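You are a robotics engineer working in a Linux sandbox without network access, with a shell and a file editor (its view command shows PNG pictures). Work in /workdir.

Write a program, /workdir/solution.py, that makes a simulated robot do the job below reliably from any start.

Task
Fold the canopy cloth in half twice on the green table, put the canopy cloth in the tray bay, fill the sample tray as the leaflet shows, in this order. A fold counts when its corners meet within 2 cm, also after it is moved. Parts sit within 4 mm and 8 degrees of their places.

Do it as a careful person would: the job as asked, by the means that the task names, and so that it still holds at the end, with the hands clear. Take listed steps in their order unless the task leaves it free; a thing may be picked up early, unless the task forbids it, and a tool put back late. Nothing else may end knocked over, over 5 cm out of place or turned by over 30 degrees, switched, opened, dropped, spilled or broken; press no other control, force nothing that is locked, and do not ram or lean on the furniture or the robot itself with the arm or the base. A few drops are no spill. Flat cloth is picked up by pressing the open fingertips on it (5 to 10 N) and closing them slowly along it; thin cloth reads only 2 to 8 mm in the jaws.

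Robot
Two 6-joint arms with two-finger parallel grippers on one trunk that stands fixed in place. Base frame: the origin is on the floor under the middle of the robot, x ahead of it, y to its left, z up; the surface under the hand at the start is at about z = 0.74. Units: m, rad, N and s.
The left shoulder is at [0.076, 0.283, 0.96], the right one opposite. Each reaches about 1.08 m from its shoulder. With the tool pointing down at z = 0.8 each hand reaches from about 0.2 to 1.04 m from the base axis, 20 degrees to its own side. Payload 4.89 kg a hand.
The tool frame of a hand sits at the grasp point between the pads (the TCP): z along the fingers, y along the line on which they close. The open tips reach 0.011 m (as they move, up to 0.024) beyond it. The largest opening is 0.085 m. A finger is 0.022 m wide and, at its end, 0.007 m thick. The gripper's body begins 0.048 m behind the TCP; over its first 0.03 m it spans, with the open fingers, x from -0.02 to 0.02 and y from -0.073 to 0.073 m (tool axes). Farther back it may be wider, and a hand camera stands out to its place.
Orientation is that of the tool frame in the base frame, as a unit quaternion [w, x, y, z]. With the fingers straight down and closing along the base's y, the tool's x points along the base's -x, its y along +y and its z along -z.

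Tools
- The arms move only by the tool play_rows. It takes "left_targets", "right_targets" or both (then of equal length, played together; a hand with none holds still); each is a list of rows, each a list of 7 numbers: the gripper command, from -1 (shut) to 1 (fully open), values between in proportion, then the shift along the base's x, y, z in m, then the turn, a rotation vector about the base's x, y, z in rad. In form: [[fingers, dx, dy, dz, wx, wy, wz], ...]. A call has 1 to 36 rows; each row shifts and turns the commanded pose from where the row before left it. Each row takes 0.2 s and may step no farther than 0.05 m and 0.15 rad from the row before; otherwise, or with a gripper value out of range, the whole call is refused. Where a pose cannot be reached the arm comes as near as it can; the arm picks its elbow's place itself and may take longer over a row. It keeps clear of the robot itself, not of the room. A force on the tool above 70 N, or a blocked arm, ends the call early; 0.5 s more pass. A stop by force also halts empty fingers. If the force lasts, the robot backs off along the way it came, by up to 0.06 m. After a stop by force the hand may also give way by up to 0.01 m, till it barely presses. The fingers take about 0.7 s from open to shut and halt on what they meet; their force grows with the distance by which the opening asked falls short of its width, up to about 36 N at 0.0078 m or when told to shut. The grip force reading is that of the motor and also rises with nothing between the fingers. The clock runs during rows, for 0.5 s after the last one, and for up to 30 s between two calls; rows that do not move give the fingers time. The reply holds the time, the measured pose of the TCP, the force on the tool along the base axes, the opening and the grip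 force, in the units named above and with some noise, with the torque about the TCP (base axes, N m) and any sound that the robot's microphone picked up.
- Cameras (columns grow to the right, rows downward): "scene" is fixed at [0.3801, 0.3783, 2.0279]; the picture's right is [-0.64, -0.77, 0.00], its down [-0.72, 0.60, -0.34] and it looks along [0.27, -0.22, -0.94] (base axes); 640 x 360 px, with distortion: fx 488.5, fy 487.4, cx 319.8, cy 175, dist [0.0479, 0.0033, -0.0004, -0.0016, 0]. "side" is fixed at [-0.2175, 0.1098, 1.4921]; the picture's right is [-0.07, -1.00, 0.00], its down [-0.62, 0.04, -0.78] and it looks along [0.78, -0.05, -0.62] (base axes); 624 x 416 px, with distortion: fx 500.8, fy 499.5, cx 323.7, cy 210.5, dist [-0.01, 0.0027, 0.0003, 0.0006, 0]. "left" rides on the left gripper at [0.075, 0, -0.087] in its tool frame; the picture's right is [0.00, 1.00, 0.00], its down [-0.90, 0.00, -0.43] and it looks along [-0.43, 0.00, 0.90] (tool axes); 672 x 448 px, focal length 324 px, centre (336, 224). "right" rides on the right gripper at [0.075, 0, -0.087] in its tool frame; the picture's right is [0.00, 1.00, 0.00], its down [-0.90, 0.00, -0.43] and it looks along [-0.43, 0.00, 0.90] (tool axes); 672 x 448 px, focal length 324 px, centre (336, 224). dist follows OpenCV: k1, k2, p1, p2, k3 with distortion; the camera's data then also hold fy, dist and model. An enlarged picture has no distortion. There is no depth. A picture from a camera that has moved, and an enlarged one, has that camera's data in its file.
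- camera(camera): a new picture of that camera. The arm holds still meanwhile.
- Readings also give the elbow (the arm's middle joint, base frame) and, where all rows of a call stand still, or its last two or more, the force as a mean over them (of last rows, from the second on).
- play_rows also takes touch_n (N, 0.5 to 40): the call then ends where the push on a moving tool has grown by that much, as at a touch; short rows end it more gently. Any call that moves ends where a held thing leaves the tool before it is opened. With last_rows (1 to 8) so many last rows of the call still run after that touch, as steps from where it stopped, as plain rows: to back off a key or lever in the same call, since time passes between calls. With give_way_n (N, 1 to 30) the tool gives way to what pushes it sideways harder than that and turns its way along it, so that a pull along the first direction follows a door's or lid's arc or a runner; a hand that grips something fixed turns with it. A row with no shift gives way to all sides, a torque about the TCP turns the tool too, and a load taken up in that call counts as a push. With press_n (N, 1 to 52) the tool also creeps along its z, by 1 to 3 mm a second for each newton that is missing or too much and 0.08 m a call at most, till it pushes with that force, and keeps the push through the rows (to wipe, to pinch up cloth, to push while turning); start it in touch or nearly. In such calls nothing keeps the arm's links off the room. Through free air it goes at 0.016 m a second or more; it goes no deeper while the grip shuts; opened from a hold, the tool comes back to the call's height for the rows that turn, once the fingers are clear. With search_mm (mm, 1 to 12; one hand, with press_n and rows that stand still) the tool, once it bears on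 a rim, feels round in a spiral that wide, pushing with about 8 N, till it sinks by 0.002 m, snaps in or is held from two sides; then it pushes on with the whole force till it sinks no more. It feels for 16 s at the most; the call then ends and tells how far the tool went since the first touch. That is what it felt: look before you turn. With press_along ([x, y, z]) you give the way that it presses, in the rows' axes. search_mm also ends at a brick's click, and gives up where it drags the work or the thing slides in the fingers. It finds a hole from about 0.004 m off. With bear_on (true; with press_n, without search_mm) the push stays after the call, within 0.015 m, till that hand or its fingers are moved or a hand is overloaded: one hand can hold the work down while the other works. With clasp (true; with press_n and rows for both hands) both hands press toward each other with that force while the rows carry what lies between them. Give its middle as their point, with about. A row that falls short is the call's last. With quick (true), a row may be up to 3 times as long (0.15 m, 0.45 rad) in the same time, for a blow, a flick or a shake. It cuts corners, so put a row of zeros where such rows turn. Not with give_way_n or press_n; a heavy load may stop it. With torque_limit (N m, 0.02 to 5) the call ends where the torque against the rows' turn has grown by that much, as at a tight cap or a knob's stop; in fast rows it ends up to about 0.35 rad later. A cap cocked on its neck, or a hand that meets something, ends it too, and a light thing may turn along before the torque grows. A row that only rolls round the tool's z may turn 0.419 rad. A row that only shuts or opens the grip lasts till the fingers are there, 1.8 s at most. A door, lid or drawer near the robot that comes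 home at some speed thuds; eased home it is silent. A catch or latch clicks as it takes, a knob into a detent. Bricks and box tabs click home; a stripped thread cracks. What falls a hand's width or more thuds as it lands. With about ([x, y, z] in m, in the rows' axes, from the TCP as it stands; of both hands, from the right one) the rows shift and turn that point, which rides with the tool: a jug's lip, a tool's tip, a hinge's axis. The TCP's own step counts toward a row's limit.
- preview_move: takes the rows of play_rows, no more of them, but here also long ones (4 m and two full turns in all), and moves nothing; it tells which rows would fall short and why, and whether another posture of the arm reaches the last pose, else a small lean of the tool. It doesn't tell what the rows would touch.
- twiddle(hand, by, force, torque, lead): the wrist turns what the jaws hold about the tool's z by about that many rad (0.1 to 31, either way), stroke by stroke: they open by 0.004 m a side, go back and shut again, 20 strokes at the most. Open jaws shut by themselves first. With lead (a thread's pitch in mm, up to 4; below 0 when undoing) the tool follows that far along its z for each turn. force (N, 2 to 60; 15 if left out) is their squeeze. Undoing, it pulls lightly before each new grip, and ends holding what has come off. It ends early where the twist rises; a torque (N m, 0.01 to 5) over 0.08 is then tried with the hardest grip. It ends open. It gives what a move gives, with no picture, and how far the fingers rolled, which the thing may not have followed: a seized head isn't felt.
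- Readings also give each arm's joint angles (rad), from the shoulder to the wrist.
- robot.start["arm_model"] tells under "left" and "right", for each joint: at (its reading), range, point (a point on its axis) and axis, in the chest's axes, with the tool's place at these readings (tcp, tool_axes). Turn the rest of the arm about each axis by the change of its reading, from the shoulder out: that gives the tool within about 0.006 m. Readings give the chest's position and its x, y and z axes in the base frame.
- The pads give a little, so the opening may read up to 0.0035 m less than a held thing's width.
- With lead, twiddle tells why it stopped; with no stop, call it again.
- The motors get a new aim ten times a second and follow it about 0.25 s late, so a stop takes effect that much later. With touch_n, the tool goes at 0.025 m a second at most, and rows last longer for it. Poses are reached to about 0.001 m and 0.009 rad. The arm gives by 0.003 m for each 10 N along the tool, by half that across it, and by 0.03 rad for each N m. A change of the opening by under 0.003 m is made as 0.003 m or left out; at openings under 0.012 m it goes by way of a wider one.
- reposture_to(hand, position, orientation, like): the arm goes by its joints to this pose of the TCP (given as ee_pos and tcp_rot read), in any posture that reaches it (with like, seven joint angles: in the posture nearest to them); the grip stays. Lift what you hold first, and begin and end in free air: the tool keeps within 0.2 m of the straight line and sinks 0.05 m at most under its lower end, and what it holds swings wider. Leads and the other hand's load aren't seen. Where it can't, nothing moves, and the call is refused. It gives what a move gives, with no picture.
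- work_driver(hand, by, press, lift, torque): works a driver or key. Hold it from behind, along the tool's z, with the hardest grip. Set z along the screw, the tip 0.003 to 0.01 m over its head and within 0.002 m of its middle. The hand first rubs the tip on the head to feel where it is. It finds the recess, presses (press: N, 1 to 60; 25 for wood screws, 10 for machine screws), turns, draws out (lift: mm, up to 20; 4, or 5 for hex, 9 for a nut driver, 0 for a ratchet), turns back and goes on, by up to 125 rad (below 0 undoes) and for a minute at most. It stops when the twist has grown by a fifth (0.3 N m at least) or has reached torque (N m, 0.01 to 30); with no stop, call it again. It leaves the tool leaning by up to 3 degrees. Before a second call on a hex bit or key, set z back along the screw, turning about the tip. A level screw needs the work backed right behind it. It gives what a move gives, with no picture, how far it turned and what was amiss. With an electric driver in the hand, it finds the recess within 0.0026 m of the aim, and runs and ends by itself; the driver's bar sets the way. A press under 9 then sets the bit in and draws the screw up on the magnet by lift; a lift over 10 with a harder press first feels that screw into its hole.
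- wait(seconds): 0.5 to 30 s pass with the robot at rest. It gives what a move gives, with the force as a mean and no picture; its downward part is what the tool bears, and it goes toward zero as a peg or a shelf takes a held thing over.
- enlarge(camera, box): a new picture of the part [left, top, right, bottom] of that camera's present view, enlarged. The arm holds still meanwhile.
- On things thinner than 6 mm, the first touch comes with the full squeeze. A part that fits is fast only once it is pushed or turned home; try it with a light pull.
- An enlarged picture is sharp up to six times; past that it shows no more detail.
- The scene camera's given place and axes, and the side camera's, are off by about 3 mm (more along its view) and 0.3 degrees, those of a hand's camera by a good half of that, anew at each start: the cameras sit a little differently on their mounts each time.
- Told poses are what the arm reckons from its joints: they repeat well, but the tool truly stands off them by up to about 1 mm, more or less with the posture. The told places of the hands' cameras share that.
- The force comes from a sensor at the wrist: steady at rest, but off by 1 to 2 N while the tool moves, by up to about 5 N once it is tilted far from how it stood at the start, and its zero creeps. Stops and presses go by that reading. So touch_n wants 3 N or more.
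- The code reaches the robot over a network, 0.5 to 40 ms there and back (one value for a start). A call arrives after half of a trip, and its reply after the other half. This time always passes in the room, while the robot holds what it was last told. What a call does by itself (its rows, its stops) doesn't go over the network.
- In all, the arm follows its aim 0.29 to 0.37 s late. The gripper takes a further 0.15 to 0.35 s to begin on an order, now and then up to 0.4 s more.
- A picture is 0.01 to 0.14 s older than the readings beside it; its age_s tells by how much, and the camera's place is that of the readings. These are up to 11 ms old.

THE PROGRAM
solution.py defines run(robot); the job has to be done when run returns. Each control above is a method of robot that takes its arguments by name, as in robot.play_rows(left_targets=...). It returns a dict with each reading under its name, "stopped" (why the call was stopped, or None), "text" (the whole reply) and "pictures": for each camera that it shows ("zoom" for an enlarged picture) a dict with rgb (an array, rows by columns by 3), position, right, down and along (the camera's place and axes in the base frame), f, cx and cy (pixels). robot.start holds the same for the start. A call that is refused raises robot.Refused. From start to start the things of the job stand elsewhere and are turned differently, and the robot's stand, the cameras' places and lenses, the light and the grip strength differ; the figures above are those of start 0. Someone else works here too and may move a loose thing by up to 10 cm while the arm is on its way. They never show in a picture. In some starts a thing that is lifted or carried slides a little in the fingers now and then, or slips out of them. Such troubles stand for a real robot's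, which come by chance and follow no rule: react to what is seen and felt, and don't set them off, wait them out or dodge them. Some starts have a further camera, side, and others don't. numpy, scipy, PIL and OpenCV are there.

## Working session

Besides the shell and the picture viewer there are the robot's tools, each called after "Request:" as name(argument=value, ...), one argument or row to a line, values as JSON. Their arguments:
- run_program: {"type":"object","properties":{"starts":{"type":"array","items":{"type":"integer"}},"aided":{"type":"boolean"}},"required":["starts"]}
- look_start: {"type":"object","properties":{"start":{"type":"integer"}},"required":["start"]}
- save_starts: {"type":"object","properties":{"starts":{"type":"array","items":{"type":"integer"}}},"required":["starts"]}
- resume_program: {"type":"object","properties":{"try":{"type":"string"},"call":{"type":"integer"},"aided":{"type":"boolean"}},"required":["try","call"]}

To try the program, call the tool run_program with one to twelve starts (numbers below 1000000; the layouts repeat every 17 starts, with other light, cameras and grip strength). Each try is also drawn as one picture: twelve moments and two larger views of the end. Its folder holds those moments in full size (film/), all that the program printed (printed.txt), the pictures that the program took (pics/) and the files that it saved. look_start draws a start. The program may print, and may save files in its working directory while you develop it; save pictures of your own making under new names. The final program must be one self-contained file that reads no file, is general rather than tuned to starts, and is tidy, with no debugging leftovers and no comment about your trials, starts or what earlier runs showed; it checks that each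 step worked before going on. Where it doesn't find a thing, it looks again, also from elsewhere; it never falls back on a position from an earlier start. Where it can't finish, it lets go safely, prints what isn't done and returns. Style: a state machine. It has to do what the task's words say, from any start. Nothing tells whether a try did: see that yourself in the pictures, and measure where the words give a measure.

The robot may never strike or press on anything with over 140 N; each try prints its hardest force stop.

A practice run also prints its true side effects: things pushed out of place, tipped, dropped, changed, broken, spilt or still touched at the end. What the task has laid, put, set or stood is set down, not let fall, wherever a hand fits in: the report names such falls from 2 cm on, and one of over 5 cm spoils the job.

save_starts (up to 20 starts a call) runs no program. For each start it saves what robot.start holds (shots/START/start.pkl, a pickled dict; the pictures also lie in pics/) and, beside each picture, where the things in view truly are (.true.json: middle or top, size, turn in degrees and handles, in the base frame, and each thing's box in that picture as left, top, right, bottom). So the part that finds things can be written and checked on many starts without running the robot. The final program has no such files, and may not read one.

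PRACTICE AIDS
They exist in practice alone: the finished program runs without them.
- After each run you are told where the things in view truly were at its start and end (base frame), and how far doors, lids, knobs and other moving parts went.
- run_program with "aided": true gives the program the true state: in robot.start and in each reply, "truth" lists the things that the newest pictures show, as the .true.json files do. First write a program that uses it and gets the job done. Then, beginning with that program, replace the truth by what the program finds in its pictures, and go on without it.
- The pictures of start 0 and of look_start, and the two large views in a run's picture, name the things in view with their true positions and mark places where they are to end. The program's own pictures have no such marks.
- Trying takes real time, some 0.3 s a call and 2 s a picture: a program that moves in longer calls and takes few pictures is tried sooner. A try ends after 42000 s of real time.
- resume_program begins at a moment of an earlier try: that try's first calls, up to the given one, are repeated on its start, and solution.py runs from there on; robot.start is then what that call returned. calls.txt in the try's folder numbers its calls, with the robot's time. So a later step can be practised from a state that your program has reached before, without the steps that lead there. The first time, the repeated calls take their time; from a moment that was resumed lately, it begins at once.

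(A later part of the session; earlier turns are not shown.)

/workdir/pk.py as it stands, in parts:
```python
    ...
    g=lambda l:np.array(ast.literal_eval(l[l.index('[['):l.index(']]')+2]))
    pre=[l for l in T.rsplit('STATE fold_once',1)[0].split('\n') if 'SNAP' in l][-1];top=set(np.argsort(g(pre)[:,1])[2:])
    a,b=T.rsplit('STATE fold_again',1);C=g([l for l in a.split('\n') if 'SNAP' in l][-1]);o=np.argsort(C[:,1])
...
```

Request:
run_program(
  starts=[612,613,614,615,616,617,619,621,622,624,626,627],
  aided=true,
)

```text
start 612: the program ran to its end; ended at 773 s after 358 calls; force stops 0; side effects: none; picture: runs/043_start612/film.png
truly, at the start (base frame, m): canopy cloth middle [0.931, 0.224, 0.753], its own corners [[0.91, 0.359, 0.752], [0.917, 0.258, 0.741], [0.978, 0.168, 0.741], [1.018, 0.222, 0.75]], 32% lying open; green table top [0.919, 0.156, 0.74], turned -135.0 degrees; tray bay top [0.742, 0.015, 0.745], turned -135.0 degrees; red sample handle middle [0.691, -0.185, 0.779], turned -102.0 degrees; black sample handle middle [0.507, -0.157, 0.779], turned 111.0 degrees; blue sample handle middle [0.427, -0.041, 0.779], turned 53.0 degrees; yellow sample handle middle [0.56, -0.097, 0.779], turned -43.0 degrees; black sample runner middle [0.375, 0.048, 0.762], turned 74.0 degrees; white sample runner middle [0.483, 0.016, 0.762], turned 166.0 degrees; brown sample knob middle [0.313, -0.018, 0.759], turned 105.0 degrees; pink sample knob middle [0.65, -0.121, 0.759], turned -32.0 degrees; brown sample ferrule middle [0.441, 0.044, 0.767], turned 25.0 degrees; gold sample ferrule middle [0.764, -0.296, 0.767], turned -16.0 degrees; silver sample finial middle [0.507, -0.034, 0.755], turned 59.0 degrees; teal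 sample finial middle [0.649, -0.273, 0.755], turned 65.0 degrees; sample tray middle [0.677, 0.08, 0.752], turned -135.0 degrees
truly, at the end (base frame, m): canopy cloth middle [0.745, 0.017, 0.749], its own corners [[0.728, 0.105, 0.756], [0.749, 0.111, 0.746], [0.744, 0.113, 0.746], [0.737, 0.113, 0.752]], 26% lying open; green table top [0.919, 0.156, 0.74], turned -135.0 degrees; tray bay top [0.742, 0.015, 0.745], turned -135.0 degrees; red sample handle middle [0.691, -0.185, 0.779], turned -102.0 degrees; black sample handle middle [0.507, -0.157, 0.779], turned 111.0 degrees; blue sample handle middle [0.427, -0.041, 0.779], turned 53.0 degrees; yellow sample handle middle [0.56, -0.097, 0.779], turned -43.0 degrees; black sample runner middle [0.375, 0.048, 0.762], turned 74.0 degrees; white sample runner middle [0.483, 0.016, 0.762], turned 166.0 degrees; brown sample knob middle [0.313, -0.018, 0.759], turned 105.0 degrees; pink sample knob middle [0.65, -0.121, 0.759], turned -32.0 degrees; brown sample ferrule middle [0.441, 0.044, 0.767], turned 25.0 degrees; gold sample ferrule middle [0.764, -0.296, 0.767], turned -16.0 degrees; silver sample finial middle [0.507, -0.034, 0.755], turned 59.0 degrees; teal sample finial middle [0.649, -0.273, 0.755], turned 65.0 degrees; sample tray middle [0.677, 0.08, 0.752], turned -135.0 degrees
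0.32 P2 0.31 s 0.31 s 0.31 P1 0.58 s 0.60 s 0.59 P2 0.61 s 0.59 P2 0.92/3,11,45,4 s 0.75 P2 0.97/11,11,6,1 e0 0.97/13,12,3,2 e1 0.99/12,9,3,1 r0 0.97/13,9,4,2 r1 0.99/12,2,3,1 c 0.96/13,4,4,1 b0 0.98/11,3,3,2 c 0.96/12,3,4,1 o0 0.97/12,3,4,1 FLIP 0.63 [73,78,282] P2 0.96/2,3,13,9 e2 0.98/2,3,4,9 e3 0.98/2,3,4,9 r3 0.98/1,3,4,8 o3 0.98/2,3,4,8 SQ-11 1.00/1,3,4,6 fold_once 0.52 [5,5,286] e 0.51 [5,15,280] fold_again 0.26 [4,11,25] e 0.26 [4,11,27] stow 0.27 [4,9,22] 0.27 [5,9,24]

start 613: the program ran to its end; ended at 621 s after 292 calls; force stops 0; side effects: none; picture: runs/043_start613/film.png
truly, at the start (base frame, m): canopy cloth middle [0.894, 0.279, 0.75], its own corners [[0.94, 0.423, 0.741], [0.911, 0.308, 0.741], [0.862, 0.171, 0.741], [0.956, 0.26, 0.741]], 37% lying open; green table top [0.919, 0.156, 0.74], turned -135.0 degrees; tray bay top [0.742, 0.015, 0.745], turned -135.0 degrees; red sample handle middle [0.708, -0.326, 0.779], turned 13.0 degrees; black sample handle middle [0.495, -0.184, 0.779], turned 140.0 degrees; blue sample handle middle [0.667, -0.123, 0.779], turned 35.0 degrees; yellow sample handle middle [0.576, -0.25, 0.779], turned 110.0 degrees; black sample runner middle [0.432, 0.114, 0.762], turned 174.0 degrees; white sample runner middle [0.371, -0.073, 0.762], turned -55.0 degrees; brown sample knob middle [0.557, -0.134, 0.759], turned -137.0 degrees; pink sample knob middle [0.467, 0.048, 0.759], turned -140.0 degrees; brown sample ferrule middle [0.621, -0.095, 0.767], turned -1.0 degrees; gold sample ferrule middle [0.402, 0.034, 0.767], turned 88.0 degrees; silver sample finial middle [0.547, 0.011, 0.755], turned 144.0 degrees; teal sample finial middle [0.522, -0.085, 0.755], turned -75.0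 degrees; sample tray middle [0.677, 0.08, 0.752], turned -135.0 degrees
truly, at the end (base frame, m): canopy cloth middle [0.745, 0.019, 0.749], its own corners [[0.742, 0.116, 0.752], [0.75, 0.115, 0.746], [0.733, 0.115, 0.746], [0.746, 0.114, 0.751]], 25% lying open; green table top [0.919, 0.156, 0.74], turned -135.0 degrees; tray bay top [0.742, 0.015, 0.745], turned -135.0 degrees; red sample handle middle [0.708, -0.326, 0.779], turned 13.0 degrees; black sample handle middle [0.495, -0.184, 0.779], turned 140.0 degrees; blue sample handle middle [0.667, -0.123, 0.779], turned 35.0 degrees; yellow sample handle middle [0.576, -0.25, 0.779], turned 110.0 degrees; black sample runner middle [0.432, 0.114, 0.762], turned 174.0 degrees; white sample runner middle [0.371, -0.073, 0.762], turned -55.0 degrees; brown sample knob middle [0.557, -0.134, 0.759], turned -137.0 degrees; pink sample knob middle [0.467, 0.048, 0.759], turned -140.0 degrees; brown sample ferrule middle [0.621, -0.095, 0.767], turned -1.0 degrees; gold sample ferrule middle [0.402, 0.034, 0.767], turned 88.0 degrees; silver sample finial middle [0.547, 0.011, 0.755], turned 144.0 degrees; teal sample finial middle [0.522, -0.085, 0.755], turned -75.0 degrees; leaflet middle [0.952, -0.099, 0.873], turned -141.0 degrees
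0.37 s 0.38 P2 0.43 s 0.42 P2 0.45 s 0.45 P2 0.51 s 0.51 P2 0.49 s 0.51 P2 0.88/2,3,0,3 c 0.87/2,4,0,4 s 0.70 P2 0.95/3,3,12,9 e2 0.98/3,2,3,8 e3 0.98/3,3,3,9 r3 0.98/3,3,3,9 o3 0.99/3,3,4,4 fold_once 0.52 [13,16,295] e 0.51 [13,14,292] fold_again 0.26 [8,10,15] e 0.26 [7,11,15] stow 0.27 [5,8,16] 0.27 [5,6,17]

start 614: the program ran to its end; ended at 350 s after 173 calls; force stops 0; side effects: none; picture: runs/043_start614/film.png
truly, at the start (base frame, m): canopy cloth middle [0.812, 0.187, 0.758], its own corners [[0.752, 0.297, 0.741], [0.803, 0.202, 0.741], [0.852, 0.159, 0.744], [0.78, 0.227, 0.777]], 22% lying open; green table top [0.94, 0.11, 0.74], turned -90.0 degrees; tray bay top [0.914, -0.115, 0.745], turned -90.0 degrees; red sample handle middle [0.966, -0.292, 0.779], turned 33.0 degrees; black sample handle middle [1.07, -0.321, 0.779], turned 177.0 degrees; blue sample handle middle [0.992, -0.394, 0.779], turned 81.0 degrees; yellow sample handle middle [0.712, -0.413, 0.779], turned 16.0 degrees; black sample runner middle [0.806, -0.362, 0.762], turned 131.0 degrees; white sample runner middle [0.638, -0.364, 0.762], turned -137.0 degrees; brown sample knob middle [0.685, -0.294, 0.759], turned -52.0 degrees; pink sample knob middle [0.755, -0.285, 0.759], turned 39.0 degrees; brown sample ferrule middle [0.883, -0.44, 0.767], turned 124.0 degrees; gold sample ferrule middle [0.872, -0.396, 0.767], turned -61.0 degrees; silver sample finial middle [0.906, -0.305, 0.755], turned 160.0 degrees; teal sample finial middle [0.809, -0.267, 0.755], turned 100.0 degrees; sample tray middle [0.822, -0.115, 0.752], turned -90.0 degrees
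truly, at the end (base frame, m): canopy cloth middle [0.912, -0.11, 0.748], its own corners [[0.842, -0.045, 0.746], [0.843, -0.045, 0.746], [0.848, -0.044, 0.752], [0.841, -0.046, 0.749]], 25% lying open; green table top [0.94, 0.11, 0.74], turned -90.0 degrees; tray bay top [0.914, -0.115, 0.745], turned -90.0 degrees; red sample handle middle [0.966, -0.292, 0.779], turned 33.0 degrees; black sample handle middle [1.07, -0.321, 0.779], turned 177.0 degrees; blue sample handle middle [0.992, -0.394, 0.779], turned 81.0 degrees; yellow sample handle middle [0.712, -0.413, 0.779], turned 16.0 degrees; black sample runner middle [0.806, -0.362, 0.762], turned 131.0 degrees; white sample runner middle [0.638, -0.364, 0.762], turned -137.0 degrees; brown sample knob middle [0.685, -0.294, 0.759], turned -52.0 degrees; pink sample knob middle [0.755, -0.285, 0.759], turned 39.0 degrees; brown sample ferrule middle [0.883, -0.44, 0.767], turned 124.0 degrees; gold sample ferrule middle [0.872, -0.396, 0.767], turned -61.0 degrees; silver sample finial middle [0.906, -0.305, 0.755], turned 160.0 degrees; teal sample finial middle [0.809, -0.267, 0.755], turned 100.0 degrees; sample tray middle [0.822, -0.115, 0.752], turned -90.0 degrees
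0.22 s 0.23 P2 0.60 s 0.63 P2 0.99/2,2,1,3 SQ-19 1.01/2,1,1,2 fold_once 0.52 [3,8,286] e 0.49 [6,8,277] fold_again 0.27 [3,6,10] e 0.27 [4,5,11] stow 0.27 [1,3,9] 0.27 [1,3,9]

start 615: the program ran to its end; ended at 829 s after 369 calls; force stops 0; side effects: none; picture: runs/043_start615/film.png
truly, at the start (base frame, m): canopy cloth middle [0.868, 0.273, 0.752], its own corners [[0.827, 0.409, 0.743], [0.867, 0.327, 0.741], [0.903, 0.246, 0.741], [0.921, 0.265, 0.761]], 36% lying open; green table top [0.919, 0.156, 0.74], turned -135.0 degrees; tray bay top [0.742, 0.015, 0.745], turned -135.0 degrees; red sample handle middle [0.436, -0.109, 0.779], turned -149.0 degrees; black sample handle middle [0.537, -0.058, 0.779], turned 105.0 degrees; blue sample handle middle [0.568, -0.255, 0.779], turned -21.0 degrees; yellow sample handle middle [0.533, -0.187, 0.779], turned 52.0 degrees; black sample runner middle [0.779, -0.248, 0.762], turned -97.0 degrees; white sample runner middle [0.529, 0.018, 0.762], turned -133.0 degrees; brown sample knob middle [0.472, -0.025, 0.759], turned -128.0 degrees; pink sample knob middle [0.382, 0.075, 0.759], turned -99.0 degrees; brown sample ferrule middle [0.618, -0.184, 0.767], turned 167.0 degrees; gold sample ferrule middle [0.712, -0.276, 0.767], turned -55.0 degrees; silver sample finial middle [0.639, -0.102, 0.755], turned 86.0 degrees; teal sample finial middle [0.36, 0.016, 0.755], turned -103.0 degrees; sample tray middle [0.677, 0.08, 0.752], turned -135.0 degrees
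truly, at the end (base frame, m): canopy cloth middle [0.809, 0.337, 0.742], its own corners [[0.923, 0.417, 0.745], [0.977, 0.367, 0.744], [0.784, 0.167, 0.741], [0.729, 0.232, 0.745]], 61% lying open; green table top [0.919, 0.156, 0.74], turned -135.0 degrees; tray bay top [0.742, 0.015, 0.745], turned -135.0 degrees; red sample handle middle [0.436, -0.109, 0.779], turned -149.0 degrees; black sample handle middle [0.537, -0.058, 0.779], turned 105.0 degrees; blue sample handle middle [0.568, -0.255, 0.779], turned -21.0 degrees; yellow sample handle middle [0.533, -0.187, 0.779], turned 52.0 degrees; black sample runner middle [0.779, -0.248, 0.762], turned -97.0 degrees; white sample runner middle [0.529, 0.018, 0.762], turned -133.0 degrees; brown sample knob middle [0.472, -0.025, 0.759], turned -128.0 degrees; pink sample knob middle [0.382, 0.075, 0.759], turned -99.0 degrees; brown sample ferrule middle [0.618, -0.184, 0.767], turned 167.0 degrees; gold sample ferrule middle [0.712, -0.276, 0.767], turned -55.0 degrees; silver sample finial middle [0.639, -0.102, 0.755], turned 86.0 degrees; teal sample finial middle [0.36, 0.016, 0.755], turned -103.0 degrees; sample tray middle [0.677, 0.08, 0.752], turned -135.0 degrees
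0.36 s 0.38 P2 0.44 s 0.43 s 0.44 P1 0.32 s 0.32 P2 0.51 s 0.51 P2 0.52 P2 0.51 s 0.47 s 0.52 P2 0.43 s 0.43 s 0.43 P2 0.37 s 0.39 P2 0.74 s 0.61 P2 0.85/14,5,12,9 e0 0.87/5,5,10,10 e2 0.88/5,4,10,8 e3 0.88/5,4,10,9 r2 0.89/4,4,9,8 o2 0.89/5,5,9,8 o3 0.89/5,5,9,6 P2 0.98/6,4,12,6 e2 1.00/6,4,12,6 r2 1.00/6,3,10,6 b2 1.00/7,4,11,6 e0 1.01/2,4,11,6 o2 1.01/2,4,10,6 FLIP 0.63 [74,85,286] TIMEOUT

start 616: the program ran to its end; ended at 433 s after 206 calls; force stops 0; side effects: none; picture: runs/043_start616/film.png
truly, at the start (base frame, m): canopy cloth middle [0.858, 0.254, 0.755], its own corners [[0.74, 0.301, 0.741], [0.836, 0.264, 0.741], [0.899, 0.257, 0.741], [0.844, 0.281, 0.77]], 27% lying open; green table top [0.94, 0.16, 0.74], turned -90.0 degrees; tray bay top [0.914, -0.065, 0.745], turned -90.0 degrees; red sample handle middle [0.857, -0.322, 0.779], turned -37.0 degrees; black sample handle middle [1.063, -0.156, 0.779], turned 148.0 degrees; blue sample handle middle [0.742, -0.381, 0.779], turned 125.0 degrees; yellow sample handle middle [0.929, -0.381, 0.779], turned -118.0 degrees; black sample runner middle [0.982, -0.218, 0.762], turned 32.0 degrees; white sample runner middle [0.78, -0.314, 0.762], turned -169.0 degrees; brown sample knob middle [0.716, -0.231, 0.759], turned -177.0 degrees; pink sample knob middle [0.665, -0.332, 0.759], turned 16.0 degrees; brown sample ferrule middle [1.042, -0.289, 0.767], turned -124.0 degrees; gold sample ferrule middle [0.769, -0.25, 0.767], turned 169.0 degrees; silver sample finial middle [0.663, -0.227, 0.755], turned 139.0 degrees; teal sample finial middle [0.928, -0.304, 0.755], turned -151.0 degrees; sample tray middle [0.822, -0.065, 0.752], turned -90.0 degrees
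truly, at the end (base frame, m): canopy cloth middle [0.908, -0.058, 0.75], its own corners [[0.836, 0.004, 0.75], [0.838, 0.004, 0.749], [0.843, 0.004, 0.746], [0.842, 0.002, 0.753]], 25% lying open; green table top [0.94, 0.16, 0.74], turned -90.0 degrees; tray bay top [0.914, -0.065, 0.745], turned -90.0 degrees; red sample handle middle [0.857, -0.322, 0.779], turned -37.0 degrees; black sample handle middle [1.063, -0.156, 0.779], turned 148.0 degrees; blue sample handle middle [0.742, -0.381, 0.779], turned 125.0 degrees; yellow sample handle middle [0.929, -0.381, 0.779], turned -118.0 degrees; black sample runner middle [0.982, -0.218, 0.762], turned 32.0 degrees; white sample runner middle [0.78, -0.314, 0.762], turned -169.0 degrees; brown sample knob middle [0.716, -0.231, 0.759], turned -177.0 degrees; pink sample knob middle [0.665, -0.332, 0.759], turned 16.0 degrees; brown sample ferrule middle [1.042, -0.289, 0.767], turned -124.0 degrees; gold sample ferrule middle [0.769, -0.25, 0.767], turned 169.0 degrees; silver sample finial middle [0.663, -0.227, 0.755], turned 139.0 degrees; teal sample finial middle [0.928, -0.304, 0.755], turned -151.0 degrees; sample tray middle [0.822, -0.065, 0.752], turned -90.0 degrees
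0.28 s 0.29 P2 0.38 s 0.36 s 0.37 P1 0.56 P2 0.54 s 0.56 P2 0.99/1,3,4,3 fold_once 0.51 [3,6,285] e 0.50 [5,5,284] fold_again 0.26 [4,5,9] e 0.26 [5,6,12] stow 0.26 [2,6,8] 0.26 [2,6,8]

start 617: the program ran to its end; ended at 1054 s after 504 calls; force stops 0; side effects: none; picture: runs/043_start617/film.png
truly, at the start (base frame, m): canopy cloth middle [0.959, 0.318, 0.757], its own corners [[0.966, 0.44, 0.755], [0.948, 0.347, 0.74], [0.988, 0.199, 0.741], [1.022, 0.279, 0.741]], 25% lying open; green table top [0.919, 0.226, 0.74], turned -135.0 degrees; tray bay top [0.742, 0.086, 0.745], turned -135.0 degrees; red sample handle middle [0.66, -0.118, 0.779], turned -19.0 degrees; black sample handle middle [0.615, -0.228, 0.779], turned -118.0 degrees; blue sample handle middle [0.512, -0.061, 0.779], turned 170.0 degrees; yellow sample handle middle [0.813, -0.202, 0.779], turned 166.0 degrees; black sample runner middle [0.685, -0.054, 0.762], turned -63.0 degrees; white sample runner middle [0.337, 0.037, 0.762], turned 76.0 degrees; brown sample knob middle [0.436, 0.164, 0.759], turned 157.0 degrees; pink sample knob middle [0.475, 0.019, 0.759], turned -177.0 degrees; brown sample ferrule middle [0.77, -0.122, 0.767], turned 119.0 degrees; gold sample ferrule middle [0.62, -0.052, 0.767], turned 113.0 degrees; silver sample finial middle [0.557, 0.025, 0.755], turned -83.0 degrees; teal sample finial middle [0.543, 0.08, 0.755], turned -37.0 degrees; sample tray middle [0.677, 0.151, 0.752], turned -135.0 degrees
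truly, at the end (base frame, m): canopy cloth middle [0.743, 0.09, 0.749], its own corners [[0.749, 0.183, 0.746], [0.742, 0.186, 0.746], [0.742, 0.179, 0.761], [0.734, 0.185, 0.752]], 26% lying open; green table top [0.919, 0.226, 0.74], turned -135.0 degrees; tray bay top [0.742, 0.086, 0.745], turned -135.0 degrees; red sample handle middle [0.66, -0.118, 0.779], turned -19.0 degrees; black sample handle middle [0.615, -0.228, 0.779], turned -118.0 degrees; blue sample handle middle [0.512, -0.061, 0.779], turned 170.0 degrees; yellow sample handle middle [0.813, -0.202, 0.779], turned 166.0 degrees; black sample runner middle [0.685, -0.054, 0.762], turned -63.0 degrees; white sample runner middle [0.337, 0.037, 0.762], turned 76.0 degrees; brown sample knob middle [0.436, 0.164, 0.759], turned 157.0 degrees; pink sample knob middle [0.475, 0.019, 0.759], turned -177.0 degrees; brown sample ferrule middle [0.77, -0.122, 0.767], turned 119.0 degrees; gold sample ferrule middle [0.62, -0.052, 0.767], turned 113.0 degrees; silver sample finial middle [0.557, 0.025, 0.755], turned -83.0 degrees; teal sample finial middle [0.543, 0.08, 0.755], turned -37.0 degrees; sample tray middle [0.677, 0.151, 0.752], turned -135.0 degrees
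0.25 s 0.26 P2 0.62 s 0.50 P2 0.50 s 0.46 P2 0.96/7,9,17,2 e0 0.97/3,9,16,2 e1 0.97/3,7,11,2 c 0.96/4,7,8,3 e2 0.97/4,7,2,3 o1 0.97/4,7,3,3 fold_once 0.50 [7,9,286] e 0.49 [9,25,281] fold_again 0.29 [9,9,165] 0.29 P2 0.31 s 0.33 P2 0.35 s 0.36 P2 0.63 s 0.59 P2 0.74 s 0.58 P2 0.92/6,10,33,4 c 0.92/5,11,15,4 e1 0.93/6,9,17,5 c 0.92/6,9,16,4 e2 0.93/5,10,8,3 r1 0.94/5,9,8,5 c 0.94/6,8,6,4 o1 0.94/5,9,5,4 P2 0.95/5,10,30,4 e1 0.95/4,8,31,3 e2 0.96/5,9,16,3 r1 0.97/5,9,14,4 r2 0.99/5,8,3,3 o1 0.99/5,8,4,3 fold_once 0.51 [6,9,286] e 0.49 [8,16,276] fold_again 0.27 [7,15,25] e 0.27 [7,14,21] stow 0.27 [9,11,19] 0.27 [8,10,17]

start 619: the program ran to its end; ended at 527 s after 251 calls; force stops 0; side effects: none; picture: runs/043_start619/film.png
truly, at the start (base frame, m): canopy cloth middle [0.867, 0.306, 0.755], its own corners [[0.902, 0.443, 0.752], [0.865, 0.335, 0.741], [0.891, 0.23, 0.741], [0.977, 0.305, 0.741]], 32% lying open; green table top [0.919, 0.156, 0.74], turned -135.0 degrees; tray bay top [0.742, 0.015, 0.745], turned -135.0 degrees; red sample handle middle [0.583, -0.14, 0.779], turned 33.0 degrees; black sample handle middle [0.636, -0.096, 0.779], turned -8.0 degrees; blue sample handle middle [0.667, -0.209, 0.779], turned 162.0 degrees; yellow sample handle middle [0.746, -0.257, 0.779], turned 125.0 degrees; black sample runner middle [0.532, -0.21, 0.762], turned 45.0 degrees; white sample runner middle [0.423, 0.084, 0.762], turned 35.0 degrees; brown sample knob middle [0.376, 0.043, 0.759], turned 165.0 degrees; pink sample knob middle [0.449, -0.109, 0.759], turned -178.0 degrees; brown sample ferrule middle [0.528, -0.104, 0.767], turned -115.0 degrees; gold sample ferrule middle [0.548, -0.023, 0.767], turned 74.0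 degrees; silver sample finial middle [0.387, -0.033, 0.755], turned 16.0 degrees; teal sample finial middle [0.505, 0.055, 0.755], turned -88.0 degrees; sample tray middle [0.677, 0.08, 0.752], turned -135.0 degrees
truly, at the end (base frame, m): canopy cloth middle [0.744, 0.016, 0.748], its own corners [[0.745, 0.111, 0.749], [0.742, 0.111, 0.75], [0.745, 0.112, 0.746], [0.746, 0.112, 0.747]], 26% lying open; green table top [0.919, 0.156, 0.74], turned -135.0 degrees; tray bay top [0.742, 0.015, 0.745], turned -135.0 degrees; red sample handle middle [0.583, -0.14, 0.779], turned 33.0 degrees; black sample handle middle [0.636, -0.096, 0.779], turned -8.0 degrees; blue sample handle middle [0.667, -0.209, 0.779], turned 162.0 degrees; yellow sample handle middle [0.746, -0.257, 0.779], turned 125.0 degrees; black sample runner middle [0.532, -0.21, 0.762], turned 45.0 degrees; white sample runner middle [0.423, 0.084, 0.762], turned 35.0 degrees; brown sample knob middle [0.376, 0.043, 0.759], turned 165.0 degrees; pink sample knob middle [0.449, -0.109, 0.759], turned -178.0 degrees; brown sample ferrule middle [0.528, -0.104, 0.767], turned -115.0 degrees; gold sample ferrule middle [0.548, -0.023, 0.767], turned 74.0 degrees; silver sample finial middle [0.387, -0.033, 0.755], turned 16.0 degrees; teal sample finial middle [0.505, 0.055, 0.755], turned -88.0 degrees; leaflet middle [0.962, -0.073, 0.873], turned -136.0 degrees
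0.31 P2 0.58 s 0.49 P2 0.98/4,2,12,13 e2 1.00/4,2,4,12 e3 0.99/4,1,4,10 r3 0.99/4,2,4,15 b3 0.99/4,2,4,13 o3 1.00/4,2,5,11 FLIP 0.62 [69,70,293] P2 1.00/8,2,6,6 e0 0.99/6,3,5,6 SQ14 1.01/7,2,5,5 o0 1.00/8,2,5,5 fold_once 0.51 [5,7,285] e 0.48 [5,14,284] fold_again 0.26 [2,5,11] e 0.26 [3,6,10] stow 0.27 [1,4,10] 0.27 [1,2,5]

start 621: the program ran to its end; ended at 516 s after 258 calls; force stops 0; side effects: none; picture: runs/043_start621/film.png
truly, at the start (base frame, m): canopy cloth middle [0.917, 0.247, 0.755], its own corners [[0.877, 0.364, 0.755], [0.899, 0.278, 0.741], [0.953, 0.126, 0.741], [1.012, 0.238, 0.741]], 29% lying open; green table top [0.919, 0.156, 0.74], turned -135.0 degrees; tray bay top [0.742, 0.015, 0.745], turned -135.0 degrees; red sample handle middle [0.675, -0.166, 0.779], turned -134.0 degrees; black sample handle middle [0.786, -0.304, 0.779], turned -126.0 degrees; blue sample handle middle [0.548, -0.143, 0.779], turned 45.0 degrees; yellow sample handle middle [0.682, -0.312, 0.779], turned 18.0 degrees; black sample runner middle [0.515, -0.036, 0.762], turned -27.0 degrees; white sample runner middle [0.473, -0.081, 0.762], turned -171.0 degrees; brown sample knob middle [0.417, -0.028, 0.759], turned 170.0 degrees; pink sample knob middle [0.48, 0.009, 0.759], turned -156.0 degrees; brown sample ferrule middle [0.4, 0.069, 0.767], turned -177.0 degrees; gold sample ferrule middle [0.569, -0.007, 0.767], turned -11.0 degrees; silver sample finial middle [0.603, -0.234, 0.755], turned -169.0 degrees; teal sample finial middle [0.566, -0.085, 0.755], turned -45.0 degrees; sample tray middle [0.677, 0.08, 0.752], turned -135.0 degrees
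truly, at the end (base frame, m): canopy cloth middle [0.743, 0.017, 0.749], its own corners [[0.736, 0.113, 0.746], [0.743, 0.112, 0.754], [0.73, 0.11, 0.746], [0.75, 0.109, 0.746]], 26% lying open; green table top [0.919, 0.156, 0.74], turned -135.0 degrees; tray bay top [0.742, 0.015, 0.745], turned -135.0 degrees; red sample handle middle [0.675, -0.166, 0.779], turned -134.0 degrees; black sample handle middle [0.786, -0.304, 0.779], turned -126.0 degrees; blue sample handle middle [0.548, -0.143, 0.779], turned 45.0 degrees; yellow sample handle middle [0.682, -0.312, 0.779], turned 18.0 degrees; black sample runner middle [0.515, -0.036, 0.762], turned -27.0 degrees; white sample runner middle [0.473, -0.081, 0.762], turned -171.0 degrees; brown sample knob middle [0.417, -0.028, 0.759], turned 170.0 degrees; pink sample knob middle [0.48, 0.009, 0.759], turned -156.0 degrees; brown sample ferrule middle [0.4, 0.069, 0.767], turned -177.0 degrees; gold sample ferrule middle [0.569, -0.007, 0.767], turned -11.0 degrees; silver sample finial middle [0.603, -0.234, 0.755], turned -169.0 degrees; teal sample finial middle [0.566, -0.085, 0.755], turned -45.0 degrees; sample tray middle [0.677, 0.08, 0.752], turned -135.0 degrees
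0.28 P2 0.76 s 0.66 P2 0.94/6,2,13,10 e2 0.97/7,2,5,10 e0 0.97/2,2,4,10 e3 0.98/2,2,4,10 r3 0.97/2,2,5,10 b3 0.97/2,2,5,10 o3 0.97/2,2,5,11 FLIP 0.59 [68,81,294] P2 0.99/12,2,3,3 e0 0.99/12,2,3,4 r0 0.99/11,3,3,4 c 0.97/14,2,3,4 b0 0.98/8,2,3,4 o0 0.98/7,3,2,4 fold_once 0.51 [13,20,293] e 0.49 [15,19,293] fold_again 0.26 [4,14,22] e 0.26 [7,14,22] stow 0.27 [7,12,22] 0.27 [7,11,20]

start 622: the program ran to its end; ended at 685 s after 325 calls; force stops 0; side effects: none; picture: runs/043_start622/film.png
truly, at the start (base frame, m): canopy cloth middle [0.903, 0.192, 0.753], its own corners [[0.789, 0.27, 0.752], [0.871, 0.213, 0.741], [0.988, 0.176, 0.741], [1.013, 0.239, 0.741]], 32% lying open; green table top [0.94, 0.11, 0.74], turned -90.0 degrees; tray bay top [0.914, -0.115, 0.745], turned -90.0 degrees; red sample handle middle [0.819, -0.395, 0.779], turned 138.0 degrees; black sample handle middle [0.967, -0.445, 0.779], turned -94.0 degrees; blue sample handle middle [0.989, -0.307, 0.779], turned -140.0 degrees; yellow sample handle middle [1.104, -0.302, 0.779], turned 36.0 degrees; black sample runner middle [0.731, -0.279, 0.762], turned 95.0 degrees; white sample runner middle [0.615, -0.287, 0.762], turned 84.0 degrees; brown sample knob middle [0.692, -0.429, 0.759], turned -9.0 degrees; pink sample knob middle [0.906, -0.38, 0.759], turned 137.0 degrees; brown sample ferrule middle [0.907, -0.274, 0.767], turned 55.0 degrees; gold sample ferrule middle [0.759, -0.42, 0.767], turned -65.0 degrees; silver sample finial middle [0.702, -0.372, 0.755], turned -88.0 degrees; teal sample finial middle [0.638, -0.379, 0.755], turned -31.0 degrees; sample tray middle [0.822, -0.115, 0.752], turned -90.0 degrees
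truly, at the end (base frame, m): canopy cloth middle [0.912, -0.109, 0.749], its own corners [[0.845, -0.048, 0.759], [0.853, -0.039, 0.746], [0.851, -0.039, 0.746], [0.837, -0.047, 0.754]], 26% lying open; green table top [0.94, 0.11, 0.74], turned -90.0 degrees; tray bay top [0.914, -0.115, 0.745], turned -90.0 degrees; red sample handle middle [0.819, -0.395, 0.779], turned 138.0 degrees; black sample handle middle [0.967, -0.445, 0.779], turned -94.0 degrees; blue sample handle middle [0.989, -0.307, 0.779], turned -140.0 degrees; yellow sample handle middle [1.104, -0.302, 0.779], turned 36.0 degrees; black sample runner middle [0.731, -0.279, 0.762], turned 95.0 degrees; white sample runner middle [0.615, -0.287, 0.762], turned 84.0 degrees; brown sample knob middle [0.692, -0.429, 0.759], turned -9.0 degrees; pink sample knob middle [0.906, -0.38, 0.759], turned 137.0 degrees; brown sample ferrule middle [0.907, -0.274, 0.767], turned 55.0 degrees; gold sample ferrule middle [0.759, -0.42, 0.767], turned -65.0 degrees; silver sample finial middle [0.702, -0.372, 0.755], turned -88.0 degrees; teal sample finial middle [0.638, -0.379, 0.755], turned -31.0 degrees; sample tray middle [0.822, -0.115, 0.752], turned -90.0 degrees
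0.31 s 0.34 P2 0.76 P2 0.38 s 0.40 P2 0.89/14,5,3,7 e0 0.95/13,6,3,8 e3 0.96/13,5,3,3 r0 0.96/11,5,3,4 b0 0.97/12,6,3,3 o0 0.97/11,5,3,3 FLIP 0.61 [67,79,286] P2 0.99/3,1,3,12 e3 0.98/3,1,4,12 r3 0.98/3,2,4,12 b3 0.99/3,1,4,7 o3 0.99/3,1,4,5 SQ-15 1.01/2,1,3,2 fold_once 0.51 [6,8,286] e 0.51 [5,9,277] fold_again 0.27 [3,19,27] e 0.27 [3,19,27] stow 0.28 [4,17,24] 0.28 [2,9,20]

start 624: the program ran to its end; ended at 469 s after 228 calls; force stops 0; side effects: none; picture: runs/043_start624/film.png
truly, at the start (base frame, m): canopy cloth middle [0.837, 0.172, 0.753], its own corners [[0.78, 0.297, 0.753], [0.806, 0.197, 0.741], [0.887, 0.073, 0.741], [0.869, 0.187, 0.765]], 31% lying open; green table top [0.94, 0.06, 0.74], turned -90.0 degrees; tray bay top [0.914, -0.165, 0.745], turned -90.0 degrees; red sample handle middle [0.79, -0.483, 0.779], turned -53.0 degrees; black sample handle middle [0.905, -0.315, 0.779], turned -157.0 degrees; blue sample handle middle [1.102, -0.349, 0.779], turned -49.0 degrees; yellow sample handle middle [0.97, -0.39, 0.779], turned 118.0 degrees; black sample runner middle [0.792, -0.375, 0.762], turned -39.0 degrees; white sample runner middle [0.615, -0.352, 0.762], turned 117.0 degrees; brown sample knob middle [0.929, -0.466, 0.759], turned -140.0 degrees; pink sample knob middle [0.881, -0.391, 0.759], turned 56.0 degrees; brown sample ferrule middle [0.694, -0.347, 0.767], turned 80.0 degrees; gold sample ferrule middle [0.675, -0.397, 0.767], turned -44.0 degrees; silver sample finial middle [0.851, -0.504, 0.755], turned 174.0 degrees; teal sample finial middle [0.695, -0.439, 0.755], turned 96.0 degrees; sample tray middle [0.822, -0.165, 0.752], turned -90.0 degrees
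truly, at the end (base frame, m): canopy cloth middle [0.909, -0.161, 0.749], its own corners [[0.838, -0.104, 0.76], [0.851, -0.087, 0.746], [0.846, -0.089, 0.746], [0.842, -0.096, 0.748]], 26% lying open; green table top [0.94, 0.06, 0.74], turned -90.0 degrees; tray bay top [0.914, -0.165, 0.745], turned -90.0 degrees; red sample handle middle [0.79, -0.483, 0.779], turned -53.0 degrees; black sample handle middle [0.905, -0.315, 0.779], turned -157.0 degrees; blue sample handle middle [1.102, -0.349, 0.779], turned -49.0 degrees; yellow sample handle middle [0.97, -0.39, 0.779], turned 118.0 degrees; black sample runner middle [0.792, -0.375, 0.762], turned -39.0 degrees; white sample runner middle [0.615, -0.352, 0.762], turned 117.0 degrees; brown sample knob middle [0.929, -0.466, 0.759], turned -140.0 degrees; pink sample knob middle [0.881, -0.391, 0.759], turned 56.0 degrees; brown sample ferrule middle [0.694, -0.347, 0.767], turned 80.0 degrees; gold sample ferrule middle [0.675, -0.397, 0.767], turned -44.0 degrees; silver sample finial middle [0.851, -0.504, 0.755], turned 174.0 degrees; teal sample finial middle [0.695, -0.439, 0.755], turned 96.0 degrees; sample tray middle [0.822, -0.165, 0.752], turned -90.0 degrees
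0.31 s 0.35 P2 0.46 s 0.46 P2 0.56 s 0.54 P2 0.95/3,5,5,9 e3 0.95/4,6,4,9 r3 0.95/4,5,5,7 o3 0.95/3,6,5,7 SQ-23 0.98/3,4,4,6 SQ-11 0.99/3,4,4,5 fold_once 0.50 [5,17,284] e 0.49 [5,25,270] fold_again 0.26 [4,9,30] e 0.27 [6,10,30] stow 0.27 [4,9,29] 0.28 [5,8,26]

start 626: the program ran to its end; ended at 356 s after 177 calls; force stops 0; side effects: none; picture: runs/043_start626/film.png
truly, at the start (base frame, m): canopy cloth middle [0.855, 0.323, 0.757], its own corners [[0.837, 0.448, 0.749], [0.862, 0.363, 0.741], [0.87, 0.272, 0.74], [0.867, 0.35, 0.76]], 27% lying open; green table top [0.919, 0.156, 0.74], turned -135.0 degrees; tray bay top [0.742, 0.015, 0.745], turned -135.0 degrees; red sample handle middle [0.693, -0.318, 0.779], turned -78.0 degrees; black sample handle middle [0.533, -0.115, 0.779], turned 53.0 degrees; blue sample handle middle [0.562, -0.016, 0.779], turned 55.0 degrees; yellow sample handle middle [0.758, -0.183, 0.779], turned -113.0 degrees; black sample runner middle [0.356, -0.057, 0.762], turned -93.0 degrees; white sample runner middle [0.473, 0.028, 0.762], turned -132.0 degrees; brown sample knob middle [0.565, -0.179, 0.759], turned 141.0 degrees; pink sample knob middle [0.453, -0.035, 0.759], turned 64.0 degrees; brown sample ferrule middle [0.75, -0.262, 0.767], turned 175.0 degrees; gold sample ferrule middle [0.354, 0.02, 0.767], turned -73.0 degrees; silver sample finial middle [0.663, -0.162, 0.755], turned -125.0 degrees; teal sample finial middle [0.427, 0.073, 0.755], turned -88.0 degrees; sample tray middle [0.677, 0.08, 0.752], turned -135.0 degrees
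truly, at the end (base frame, m): canopy cloth middle [0.743, 0.019, 0.749], its own corners [[0.739, 0.116, 0.746], [0.747, 0.11, 0.751], [0.739, 0.116, 0.747], [0.744, 0.113, 0.746]], 26% lying open; green table top [0.919, 0.156, 0.74], turned -135.0 degrees; tray bay top [0.742, 0.015, 0.745], turned -135.0 degrees; red sample handle middle [0.693, -0.318, 0.779], turned -78.0 degrees; black sample handle middle [0.533, -0.115, 0.779], turned 53.0 degrees; blue sample handle middle [0.562, -0.016, 0.779], turned 55.0 degrees; yellow sample handle middle [0.758, -0.183, 0.779], turned -113.0 degrees; black sample runner middle [0.356, -0.057, 0.762], turned -93.0 degrees; white sample runner middle [0.473, 0.028, 0.762], turned -132.0 degrees; brown sample knob middle [0.565, -0.179, 0.759], turned 141.0 degrees; pink sample knob middle [0.453, -0.035, 0.759], turned 64.0 degrees; brown sample ferrule middle [0.75, -0.262, 0.767], turned 175.0 degrees; gold sample ferrule middle [0.354, 0.02, 0.767], turned -73.0 degrees; silver sample finial middle [0.663, -0.162, 0.755], turned -125.0 degrees; teal sample finial middle [0.427, 0.073, 0.755], turned -88.0 degrees; sample tray middle [0.677, 0.08, 0.752], turned -135.0 degrees
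0.26 P2 0.59 s 0.49 s 0.49 P2 0.96/1,4,10,4 e2 0.97/2,3,6,4 SQ22 1.00/1,3,6,4 fold_once 0.51 [9,12,290] e 0.50 [10,11,290] fold_again 0.26 [1,6,11] e 0.26 [1,7,12] stow 0.27 [1,6,12] 0.27 [1,6,11]

start 627: the program ran to its end; ended at 464 s after 237 calls; force stops 0; side effects: none; picture: runs/043_start627/film.png
truly, at the start (base frame, m): canopy cloth middle [0.837, 0.354, 0.76], its own corners [[0.84, 0.465, 0.755], [0.86, 0.366, 0.741], [0.891, 0.291, 0.744], [0.873, 0.397, 0.771]], 17% lying open; green table top [0.919, 0.156, 0.74], turned -135.0 degrees; tray bay top [0.742, 0.015, 0.745], turned -135.0 degrees; red sample handle middle [0.562, -0.26, 0.779], turned -8.0 degrees; black sample handle middle [0.729, -0.251, 0.779], turned 138.0 degrees; blue sample handle middle [0.509, -0.033, 0.779], turned 98.0 degrees; yellow sample handle middle [0.821, -0.337, 0.779], turned -158.0 degrees; black sample runner middle [0.402, -0.025, 0.762], turned -162.0 degrees; white sample runner middle [0.469, 0.029, 0.762], turned 113.0 degrees; brown sample knob middle [0.42, 0.082, 0.759], turned 86.0 degrees; pink sample knob middle [0.696, -0.186, 0.759], turned 170.0 degrees; brown sample ferrule middle [0.562, -0.128, 0.767], turned 15.0 degrees; gold sample ferrule middle [0.428, -0.067, 0.767], turned -150.0 degrees; silver sample finial middle [0.371, -0.068, 0.755], turned 48.0 degrees; teal sample finial middle [0.636, -0.136, 0.755], turned 127.0 degrees; sample tray middle [0.677, 0.08, 0.752], turned -135.0 degrees
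truly, at the end (base frame, m): canopy cloth middle [0.744, 0.019, 0.749], its own corners [[0.738, 0.11, 0.749], [0.741, 0.112, 0.755], [0.74, 0.115, 0.756], [0.745, 0.099, 0.748]], 25% lying open; green table top [0.919, 0.156, 0.74], turned -135.0 degrees; tray bay top [0.742, 0.015, 0.745], turned -135.0 degrees; red sample handle middle [0.562, -0.26, 0.779], turned -8.0 degrees; black sample handle middle [0.729, -0.251, 0.779], turned 138.0 degrees; blue sample handle middle [0.509, -0.033, 0.779], turned 98.0 degrees; yellow sample handle middle [0.821, -0.337, 0.779], turned -158.0 degrees; black sample runner middle [0.402, -0.025, 0.762], turned -162.0 degrees; white sample runner middle [0.469, 0.029, 0.762], turned 113.0 degrees; brown sample knob middle [0.42, 0.082, 0.759], turned 86.0 degrees; pink sample knob middle [0.696, -0.186, 0.759], turned 170.0 degrees; brown sample ferrule middle [0.562, -0.128, 0.767], turned 15.0 degrees; gold sample ferrule middle [0.428, -0.067, 0.767], turned -150.0 degrees; silver sample finial middle [0.371, -0.068, 0.755], turned 48.0 degrees; teal sample finial middle [0.636, -0.136, 0.755], turned 127.0 degrees; leaflet middle [0.958, -0.067, 0.873], turned -135.0 degrees
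0.17 P2 0.46 s 0.46 miss 0.46 s 0.47 P1 0.53 s 0.57 P2 0.97/5,8,13,4 e1 0.97/6,6,12,4 e2 0.99/4,6,9,3 r2 0.99/5,7,9,3 o1 0.99/5,7,9,3 o2 1.00/4,6,9,3 SQ-14 1.01/4,7,9,2 fold_once 0.52 [5,9,287] e 0.51 [6,9,284] fold_again 0.26 [5,5,18] e 0.26 [4,5,18] stow 0.27 [4,6,18] 0.28 [3,7,19]
```

```bash
cd /workdir && cp -r src src_043 && sed -i "s/top=set(np.argsort(g(pre)\[:,1\])\[2:\])/top=set(np.argsort(g(pre)[:,1])[:2])/" pk.py && python pk.py '043*' | grep -v bring_to && python f1.py '043*'; for s in 612 617 619 622 624 621; do echo $s; grep -E "SNAP (fold_once|bring_to_edge)" runs/043_start$s/notes.txt | head -2 | cut -c1-150; done
```

```text
043_start612
   fold_again-inspect_pac  -3,  2,  0    -7, 12,  5   -18, 10, 14   max 24 xy 20 sides [143. 136. 141. 143.] 
   stow-inspect_bay        -2,  4,  0    -5,  9,  6   -15,  4, 16   max 22 xy 15 sides [145. 143. 146. 145.] 
   stow-inspect_bay        -2,  5,  0    -7, 10,  6   -19, 10, 10   max 23 xy 21 sides [147. 143. 145. 146.] 
043_start613
   fold_again-inspect_pac -12,  9,  0    -6,  0,  8    -7,  7,  9   max 15 xy 15 sides [144. 141. 140. 140.] 
   stow-inspect_bay       -11, 12,  0    -3,  0,  7    -4,  5,  8   max 16 xy 16 sides [144. 143. 144. 147.] 
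   stow-inspect_bay       -12, 12,  0    -4,  2,  5    -5,  7,  6   max 16 xy 16 sides [145. 141. 145. 148.] 
043_start614
   fold_again-inspect_pac   0,  3,  0    -2, 10,  2    -1,  5,  6   max 10 xy 10 sides [142. 145. 142. 144.] 
   stow-inspect_bay         0,  1,  0     0,  2,  3     2, -5,  7   max 9 xy 7 sides [144. 144. 145. 144.] 
   stow-inspect_bay         0,  1,  0    -1,  2,  3     1, -5,  6   max 8 xy 7 sides [144. 144. 145. 146.] 
043_start616
   fold_again-inspect_pac  -1,  3,  2    -1,  8,  3    -4,  5,  7   max 9 xy 8 sides [144. 139. 140. 144.] 
   stow-inspect_bay         0,  5,  4     1,  6,  5    -2, -1,  8   max 8 xy 7 sides [141. 136. 143. 146.] 
   stow-inspect_bay         0,  5,  3     0,  7,  4    -2,  1,  7   max 8 xy 7 sides [143. 139. 143. 146.] 
043_start617
   fold_again-inspect_pac   4, -6, -1    -9,  4, 10    -4, -9, 23   max 25 xy 16 sides [143. 145. 142. 145.] 
   stow-inspect_bay         4, -7, -1    -6,  3, 12    -3, -7, 17   max 19 xy 14 sides [143. 143. 146. 147.] 
   stow-inspect_bay         2, -7,  0    -7,  5,  6    -5, -5, 15   max 16 xy 15 sides [145. 142. 146. 149.] 
043_start619
   fold_again-inspect_pac   1, -2,  0    -1,  3,  4    -1,  1, 10   max 10 xy 5 sides [143. 139. 141. 147.] 
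   stow-inspect_bay         1,  1,  1     0,  0,  5     1, -4,  9   max 9 xy 5 sides [143. 149. 145. 144.] 
   stow-inspect_bay         0, -1,  1    -1, -1,  3    -3,  2,  4   max 5 xy 4 sides [144. 147. 146. 145.] 
043_start621
   fold_again-inspect_pac  13,-14,  0     0,  3,  2    10, -9, 13   max 21 xy 21 sides [142. 143. 139. 141.] 
   stow-inspect_bay        14,-15,  0     6, -2,  1    14,-13, 12   max 22 xy 20 sides [143. 144. 143. 145.] 
   stow-inspect_bay        13,-14,  0     6, -2,  0    11, -7,  8   max 19 xy 19 sides [144. 143. 143. 144.] 
043_start622
   fold_again-inspect_pac  -1,  3,  0   -11, 17, 12   -11,  3, 25   max 27 xy 20 sides [140. 145. 144. 144.] 
   stow-inspect_bay        -1,  4,  0   -11, 15, 15    -8, -1, 21   max 23 xy 18 sides [149. 145. 143. 150.] 
   stow-inspect_bay         0,  2,  0    -8, 16,  8    -9,  8, 13   max 19 xy 17 sides [148. 146. 144. 150.] 
043_start624
   fold_again-inspect_pac  -1,  4,  0    -9,  9,  0   -15, 17, 19   max 29 xy 22 sides [142. 139. 146. 145.] 
   stow-inspect_bay         0,  4,  0    -8,  8,  2   -16,  9, 23   max 29 xy 18 sides [147. 146. 146. 145.] 
   stow-inspect_bay        -2,  5,  0    -9,  9,  2   -17, 13, 14   max 25 xy 21 sides [149. 146. 145. 147.] 
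043_start626
   fold_again-inspect_pac   1,-11,  0     0,  1,  0     0, -7,  5   max 12 xy 12 sides [143. 136. 142. 144.] 
   stow-inspect_bay         1, -7,  0     1, -1,  0     1,-11,  5   max 12 xy 11 sides [146. 146. 146. 143.] 
   stow-inspect_bay         1, -6,  0     0,  0,  1     1,-10,  5   max 11 xy 10 sides [146. 145. 146. 144.] 
043_start627
   fold_again-inspect_pac   2, 11,  3     5, 11,  7     6, 15,  8   max 18 xy 16 sides [144. 145. 141. 141.] 
   stow-inspect_bay         3,  8,  5     5,  7, 11     7, 10, 13   max 17 xy 12 sides [142. 145. 148. 146.] 
   stow-inspect_bay         3, 12,  1     7, 12,  7     8, 14,  8   max 18 xy 16 sides [144. 144. 148. 148.] 
fold_again-inspect_pac      0.3,  0.2,  0.4   -3.7,  7.1,  4.8   -4.1,  3.5, 12.6  11
stow-inspect_bay            0.5,  1.1,  0.6   -2.0,  4.9,  5.1   -2.8,  0.6, 10.7  22
043_start612 slant 0.09 lean 0.0 0.3 w 1.9 4.3 err   4  -1 | draw L  16  12 R  13  14 | shear   1  -3 >   3  -1 | strip L  -3,  4 R  -3, -4
043_start613 slant 0.02 lean 0.0 0.2 w 1.6 2.0 err   1  -1 | draw L  13  15 R  21  15 | shear -10  -4 >  -7  -7 | strip L -13,  0 R  -8,-13
043_start614 slant 0.03 lean 0.0 0.0 w 2.0 1.6 err   2   1 | draw L  13  12 R  13  14 | shear  -1  -4 >  -1  -7 | strip L  -3, -1 R  -8, -2
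043_start616 slant 0.02 lean 0.0 0.0 w 1.5 1.5 err   2   2 | draw L  15  11 R  10   7 | shear   3  -2 >   3  -1 | strip L   3,  1 R  -2, -2
043_start617 slant 0.04 lean 0.0 0.4 w 1.6 1.6 err   1   4 | draw L  13  13 R  14  11 | shear   4   0 >   0   2 | strip L  -4, -1 R   8, -3
043_start617 slant 0.05 lean 0.0 0.4 w 1.6 1.6 err   1   5 | draw L  13  11 R  14  14 | shear  -7   0 >  -7   0 | strip L  -5, -2 R   9,  3
043_start619 slant-0.04 lean 0.0 0.4 w 1.5 1.5 err   0   1 | draw L  15  13 R  17  16 | shear   0   2 >   0   4 | strip L   0, -1 R   5,  2
043_start621 slant 0.07 lean 0.0 0.2 w 1.5 1.9 err  -2   0 | draw L  13  14 R  15  27 | shear   1   4 >   3   8 | strip L   5, -6 R  14, 14
043_start622 slant-0.00 lean 0.0 0.0 w 2.0 2.0 err   2   0 | draw L  13  14 R  15  14 | shear   4   0 >   3  -1 | strip L  -5,  4 R  -4, -1
043_start624 slant-0.03 lean 0.0 0.0 w 1.6 1.6 err   1   2 | draw L  13  14 R  15  11 | shear  -3  -4 >  -6  -8 | strip L -13,  5 R  -5,  0
043_start626 slant 0.04 lean 0.0 0.2 w 2.0 1.7 err   1   1 | draw L  14  14 R  13  15 | shear   5   6 >   5   9 | strip L   4, -2 R  13,  0
043_start627 slant 0.10 lean 0.0 0.2 w 1.9 1.9 err   1   4 | draw L  13  13 R  24  18 | shear  -4  -9 >  -7 -15 | strip L  -5, -2 R  -8,  1
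612
290 648 SNAP fold_once-inspect_strip [[-199, -330, 1], [84, -338, 1], [87, -334, 1], [-196, -334, 3]] top15 pairs[5, 5, 286] area0.52 sides [287. 140.
298 665 SNAP bring_to_edge-inspect_edge [[76, -342, -19], [84, -73, 2], [80, -70, 2], [79, -350, -7]] top9 pairs[5, 15, 280] area0.51 sides [139. 285.
617
149 320 SNAP fold_once-inspect_strip [[88, -335, 1], [96, -338, -2], [-190, -336, -1], [-186, -335, 5]] top13 pairs[7, 9, 286] area0.50 sides [284. 13
157 338 SNAP bring_to_edge-inspect_edge [[81, -77, 2], [84, -69, 1], [84, -333, -22], [83, -350, -4]] top13 pairs[9, 25, 281] area0.49 sides [142. 279
619
179 397 SNAP fold_once-inspect_strip [[-196, -335, 10], [-196, -336, 3], [89, -333, 1], [84, -335, 1]] top13 pairs[5, 7, 285] area0.51 sides [282. 139
191 419 SNAP bring_to_edge-inspect_edge [[75, -359, -1], [75, -356, -15], [76, -75, 1], [78, -80, 1]] top11 pairs[5, 14, 284] area0.48 sides [142. 281
622
255 553 SNAP fold_once-inspect_strip [[-199, -329, 3], [83, -337, 1], [87, -336, 5], [-194, -333, 7]] top15 pairs[6, 8, 286] area0.51 sides [283. 139.
263 570 SNAP bring_to_edge-inspect_edge [[3, -357, -16], [11, -85, 3], [10, -81, 6], [8, -358, -8]] top8 pairs[5, 9, 277] area0.51 sides [142. 281. 13
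624
159 343 SNAP fold_once-inspect_strip [[-197, -328, 1], [82, -334, 1], [87, -334, 3], [-184, -333, 11]] top15 pairs[5, 17, 284] area0.50 sides [274. 14
167 360 SNAP bring_to_edge-inspect_edge [[-36, -355, -20], [-33, -93, 1], [-34, -89, 3], [-33, -359, 5]] top15 pairs[5, 25, 270] area0.49 sides [141. 
621
190 391 SNAP fold_once-inspect_strip [[-185, -331, 11], [-180, -337, 1], [107, -319, 1], [93, -333, 2]] top12 pairs[13, 20, 293] area0.51 sides [288. 
198 409 SNAP bring_to_edge-inspect_edge [[78, -352, 4], [84, -345, -7], [81, -59, 1], [94, -73, 3]] top12 pairs[15, 19, 293] area0.49 sides [139. 287.
```

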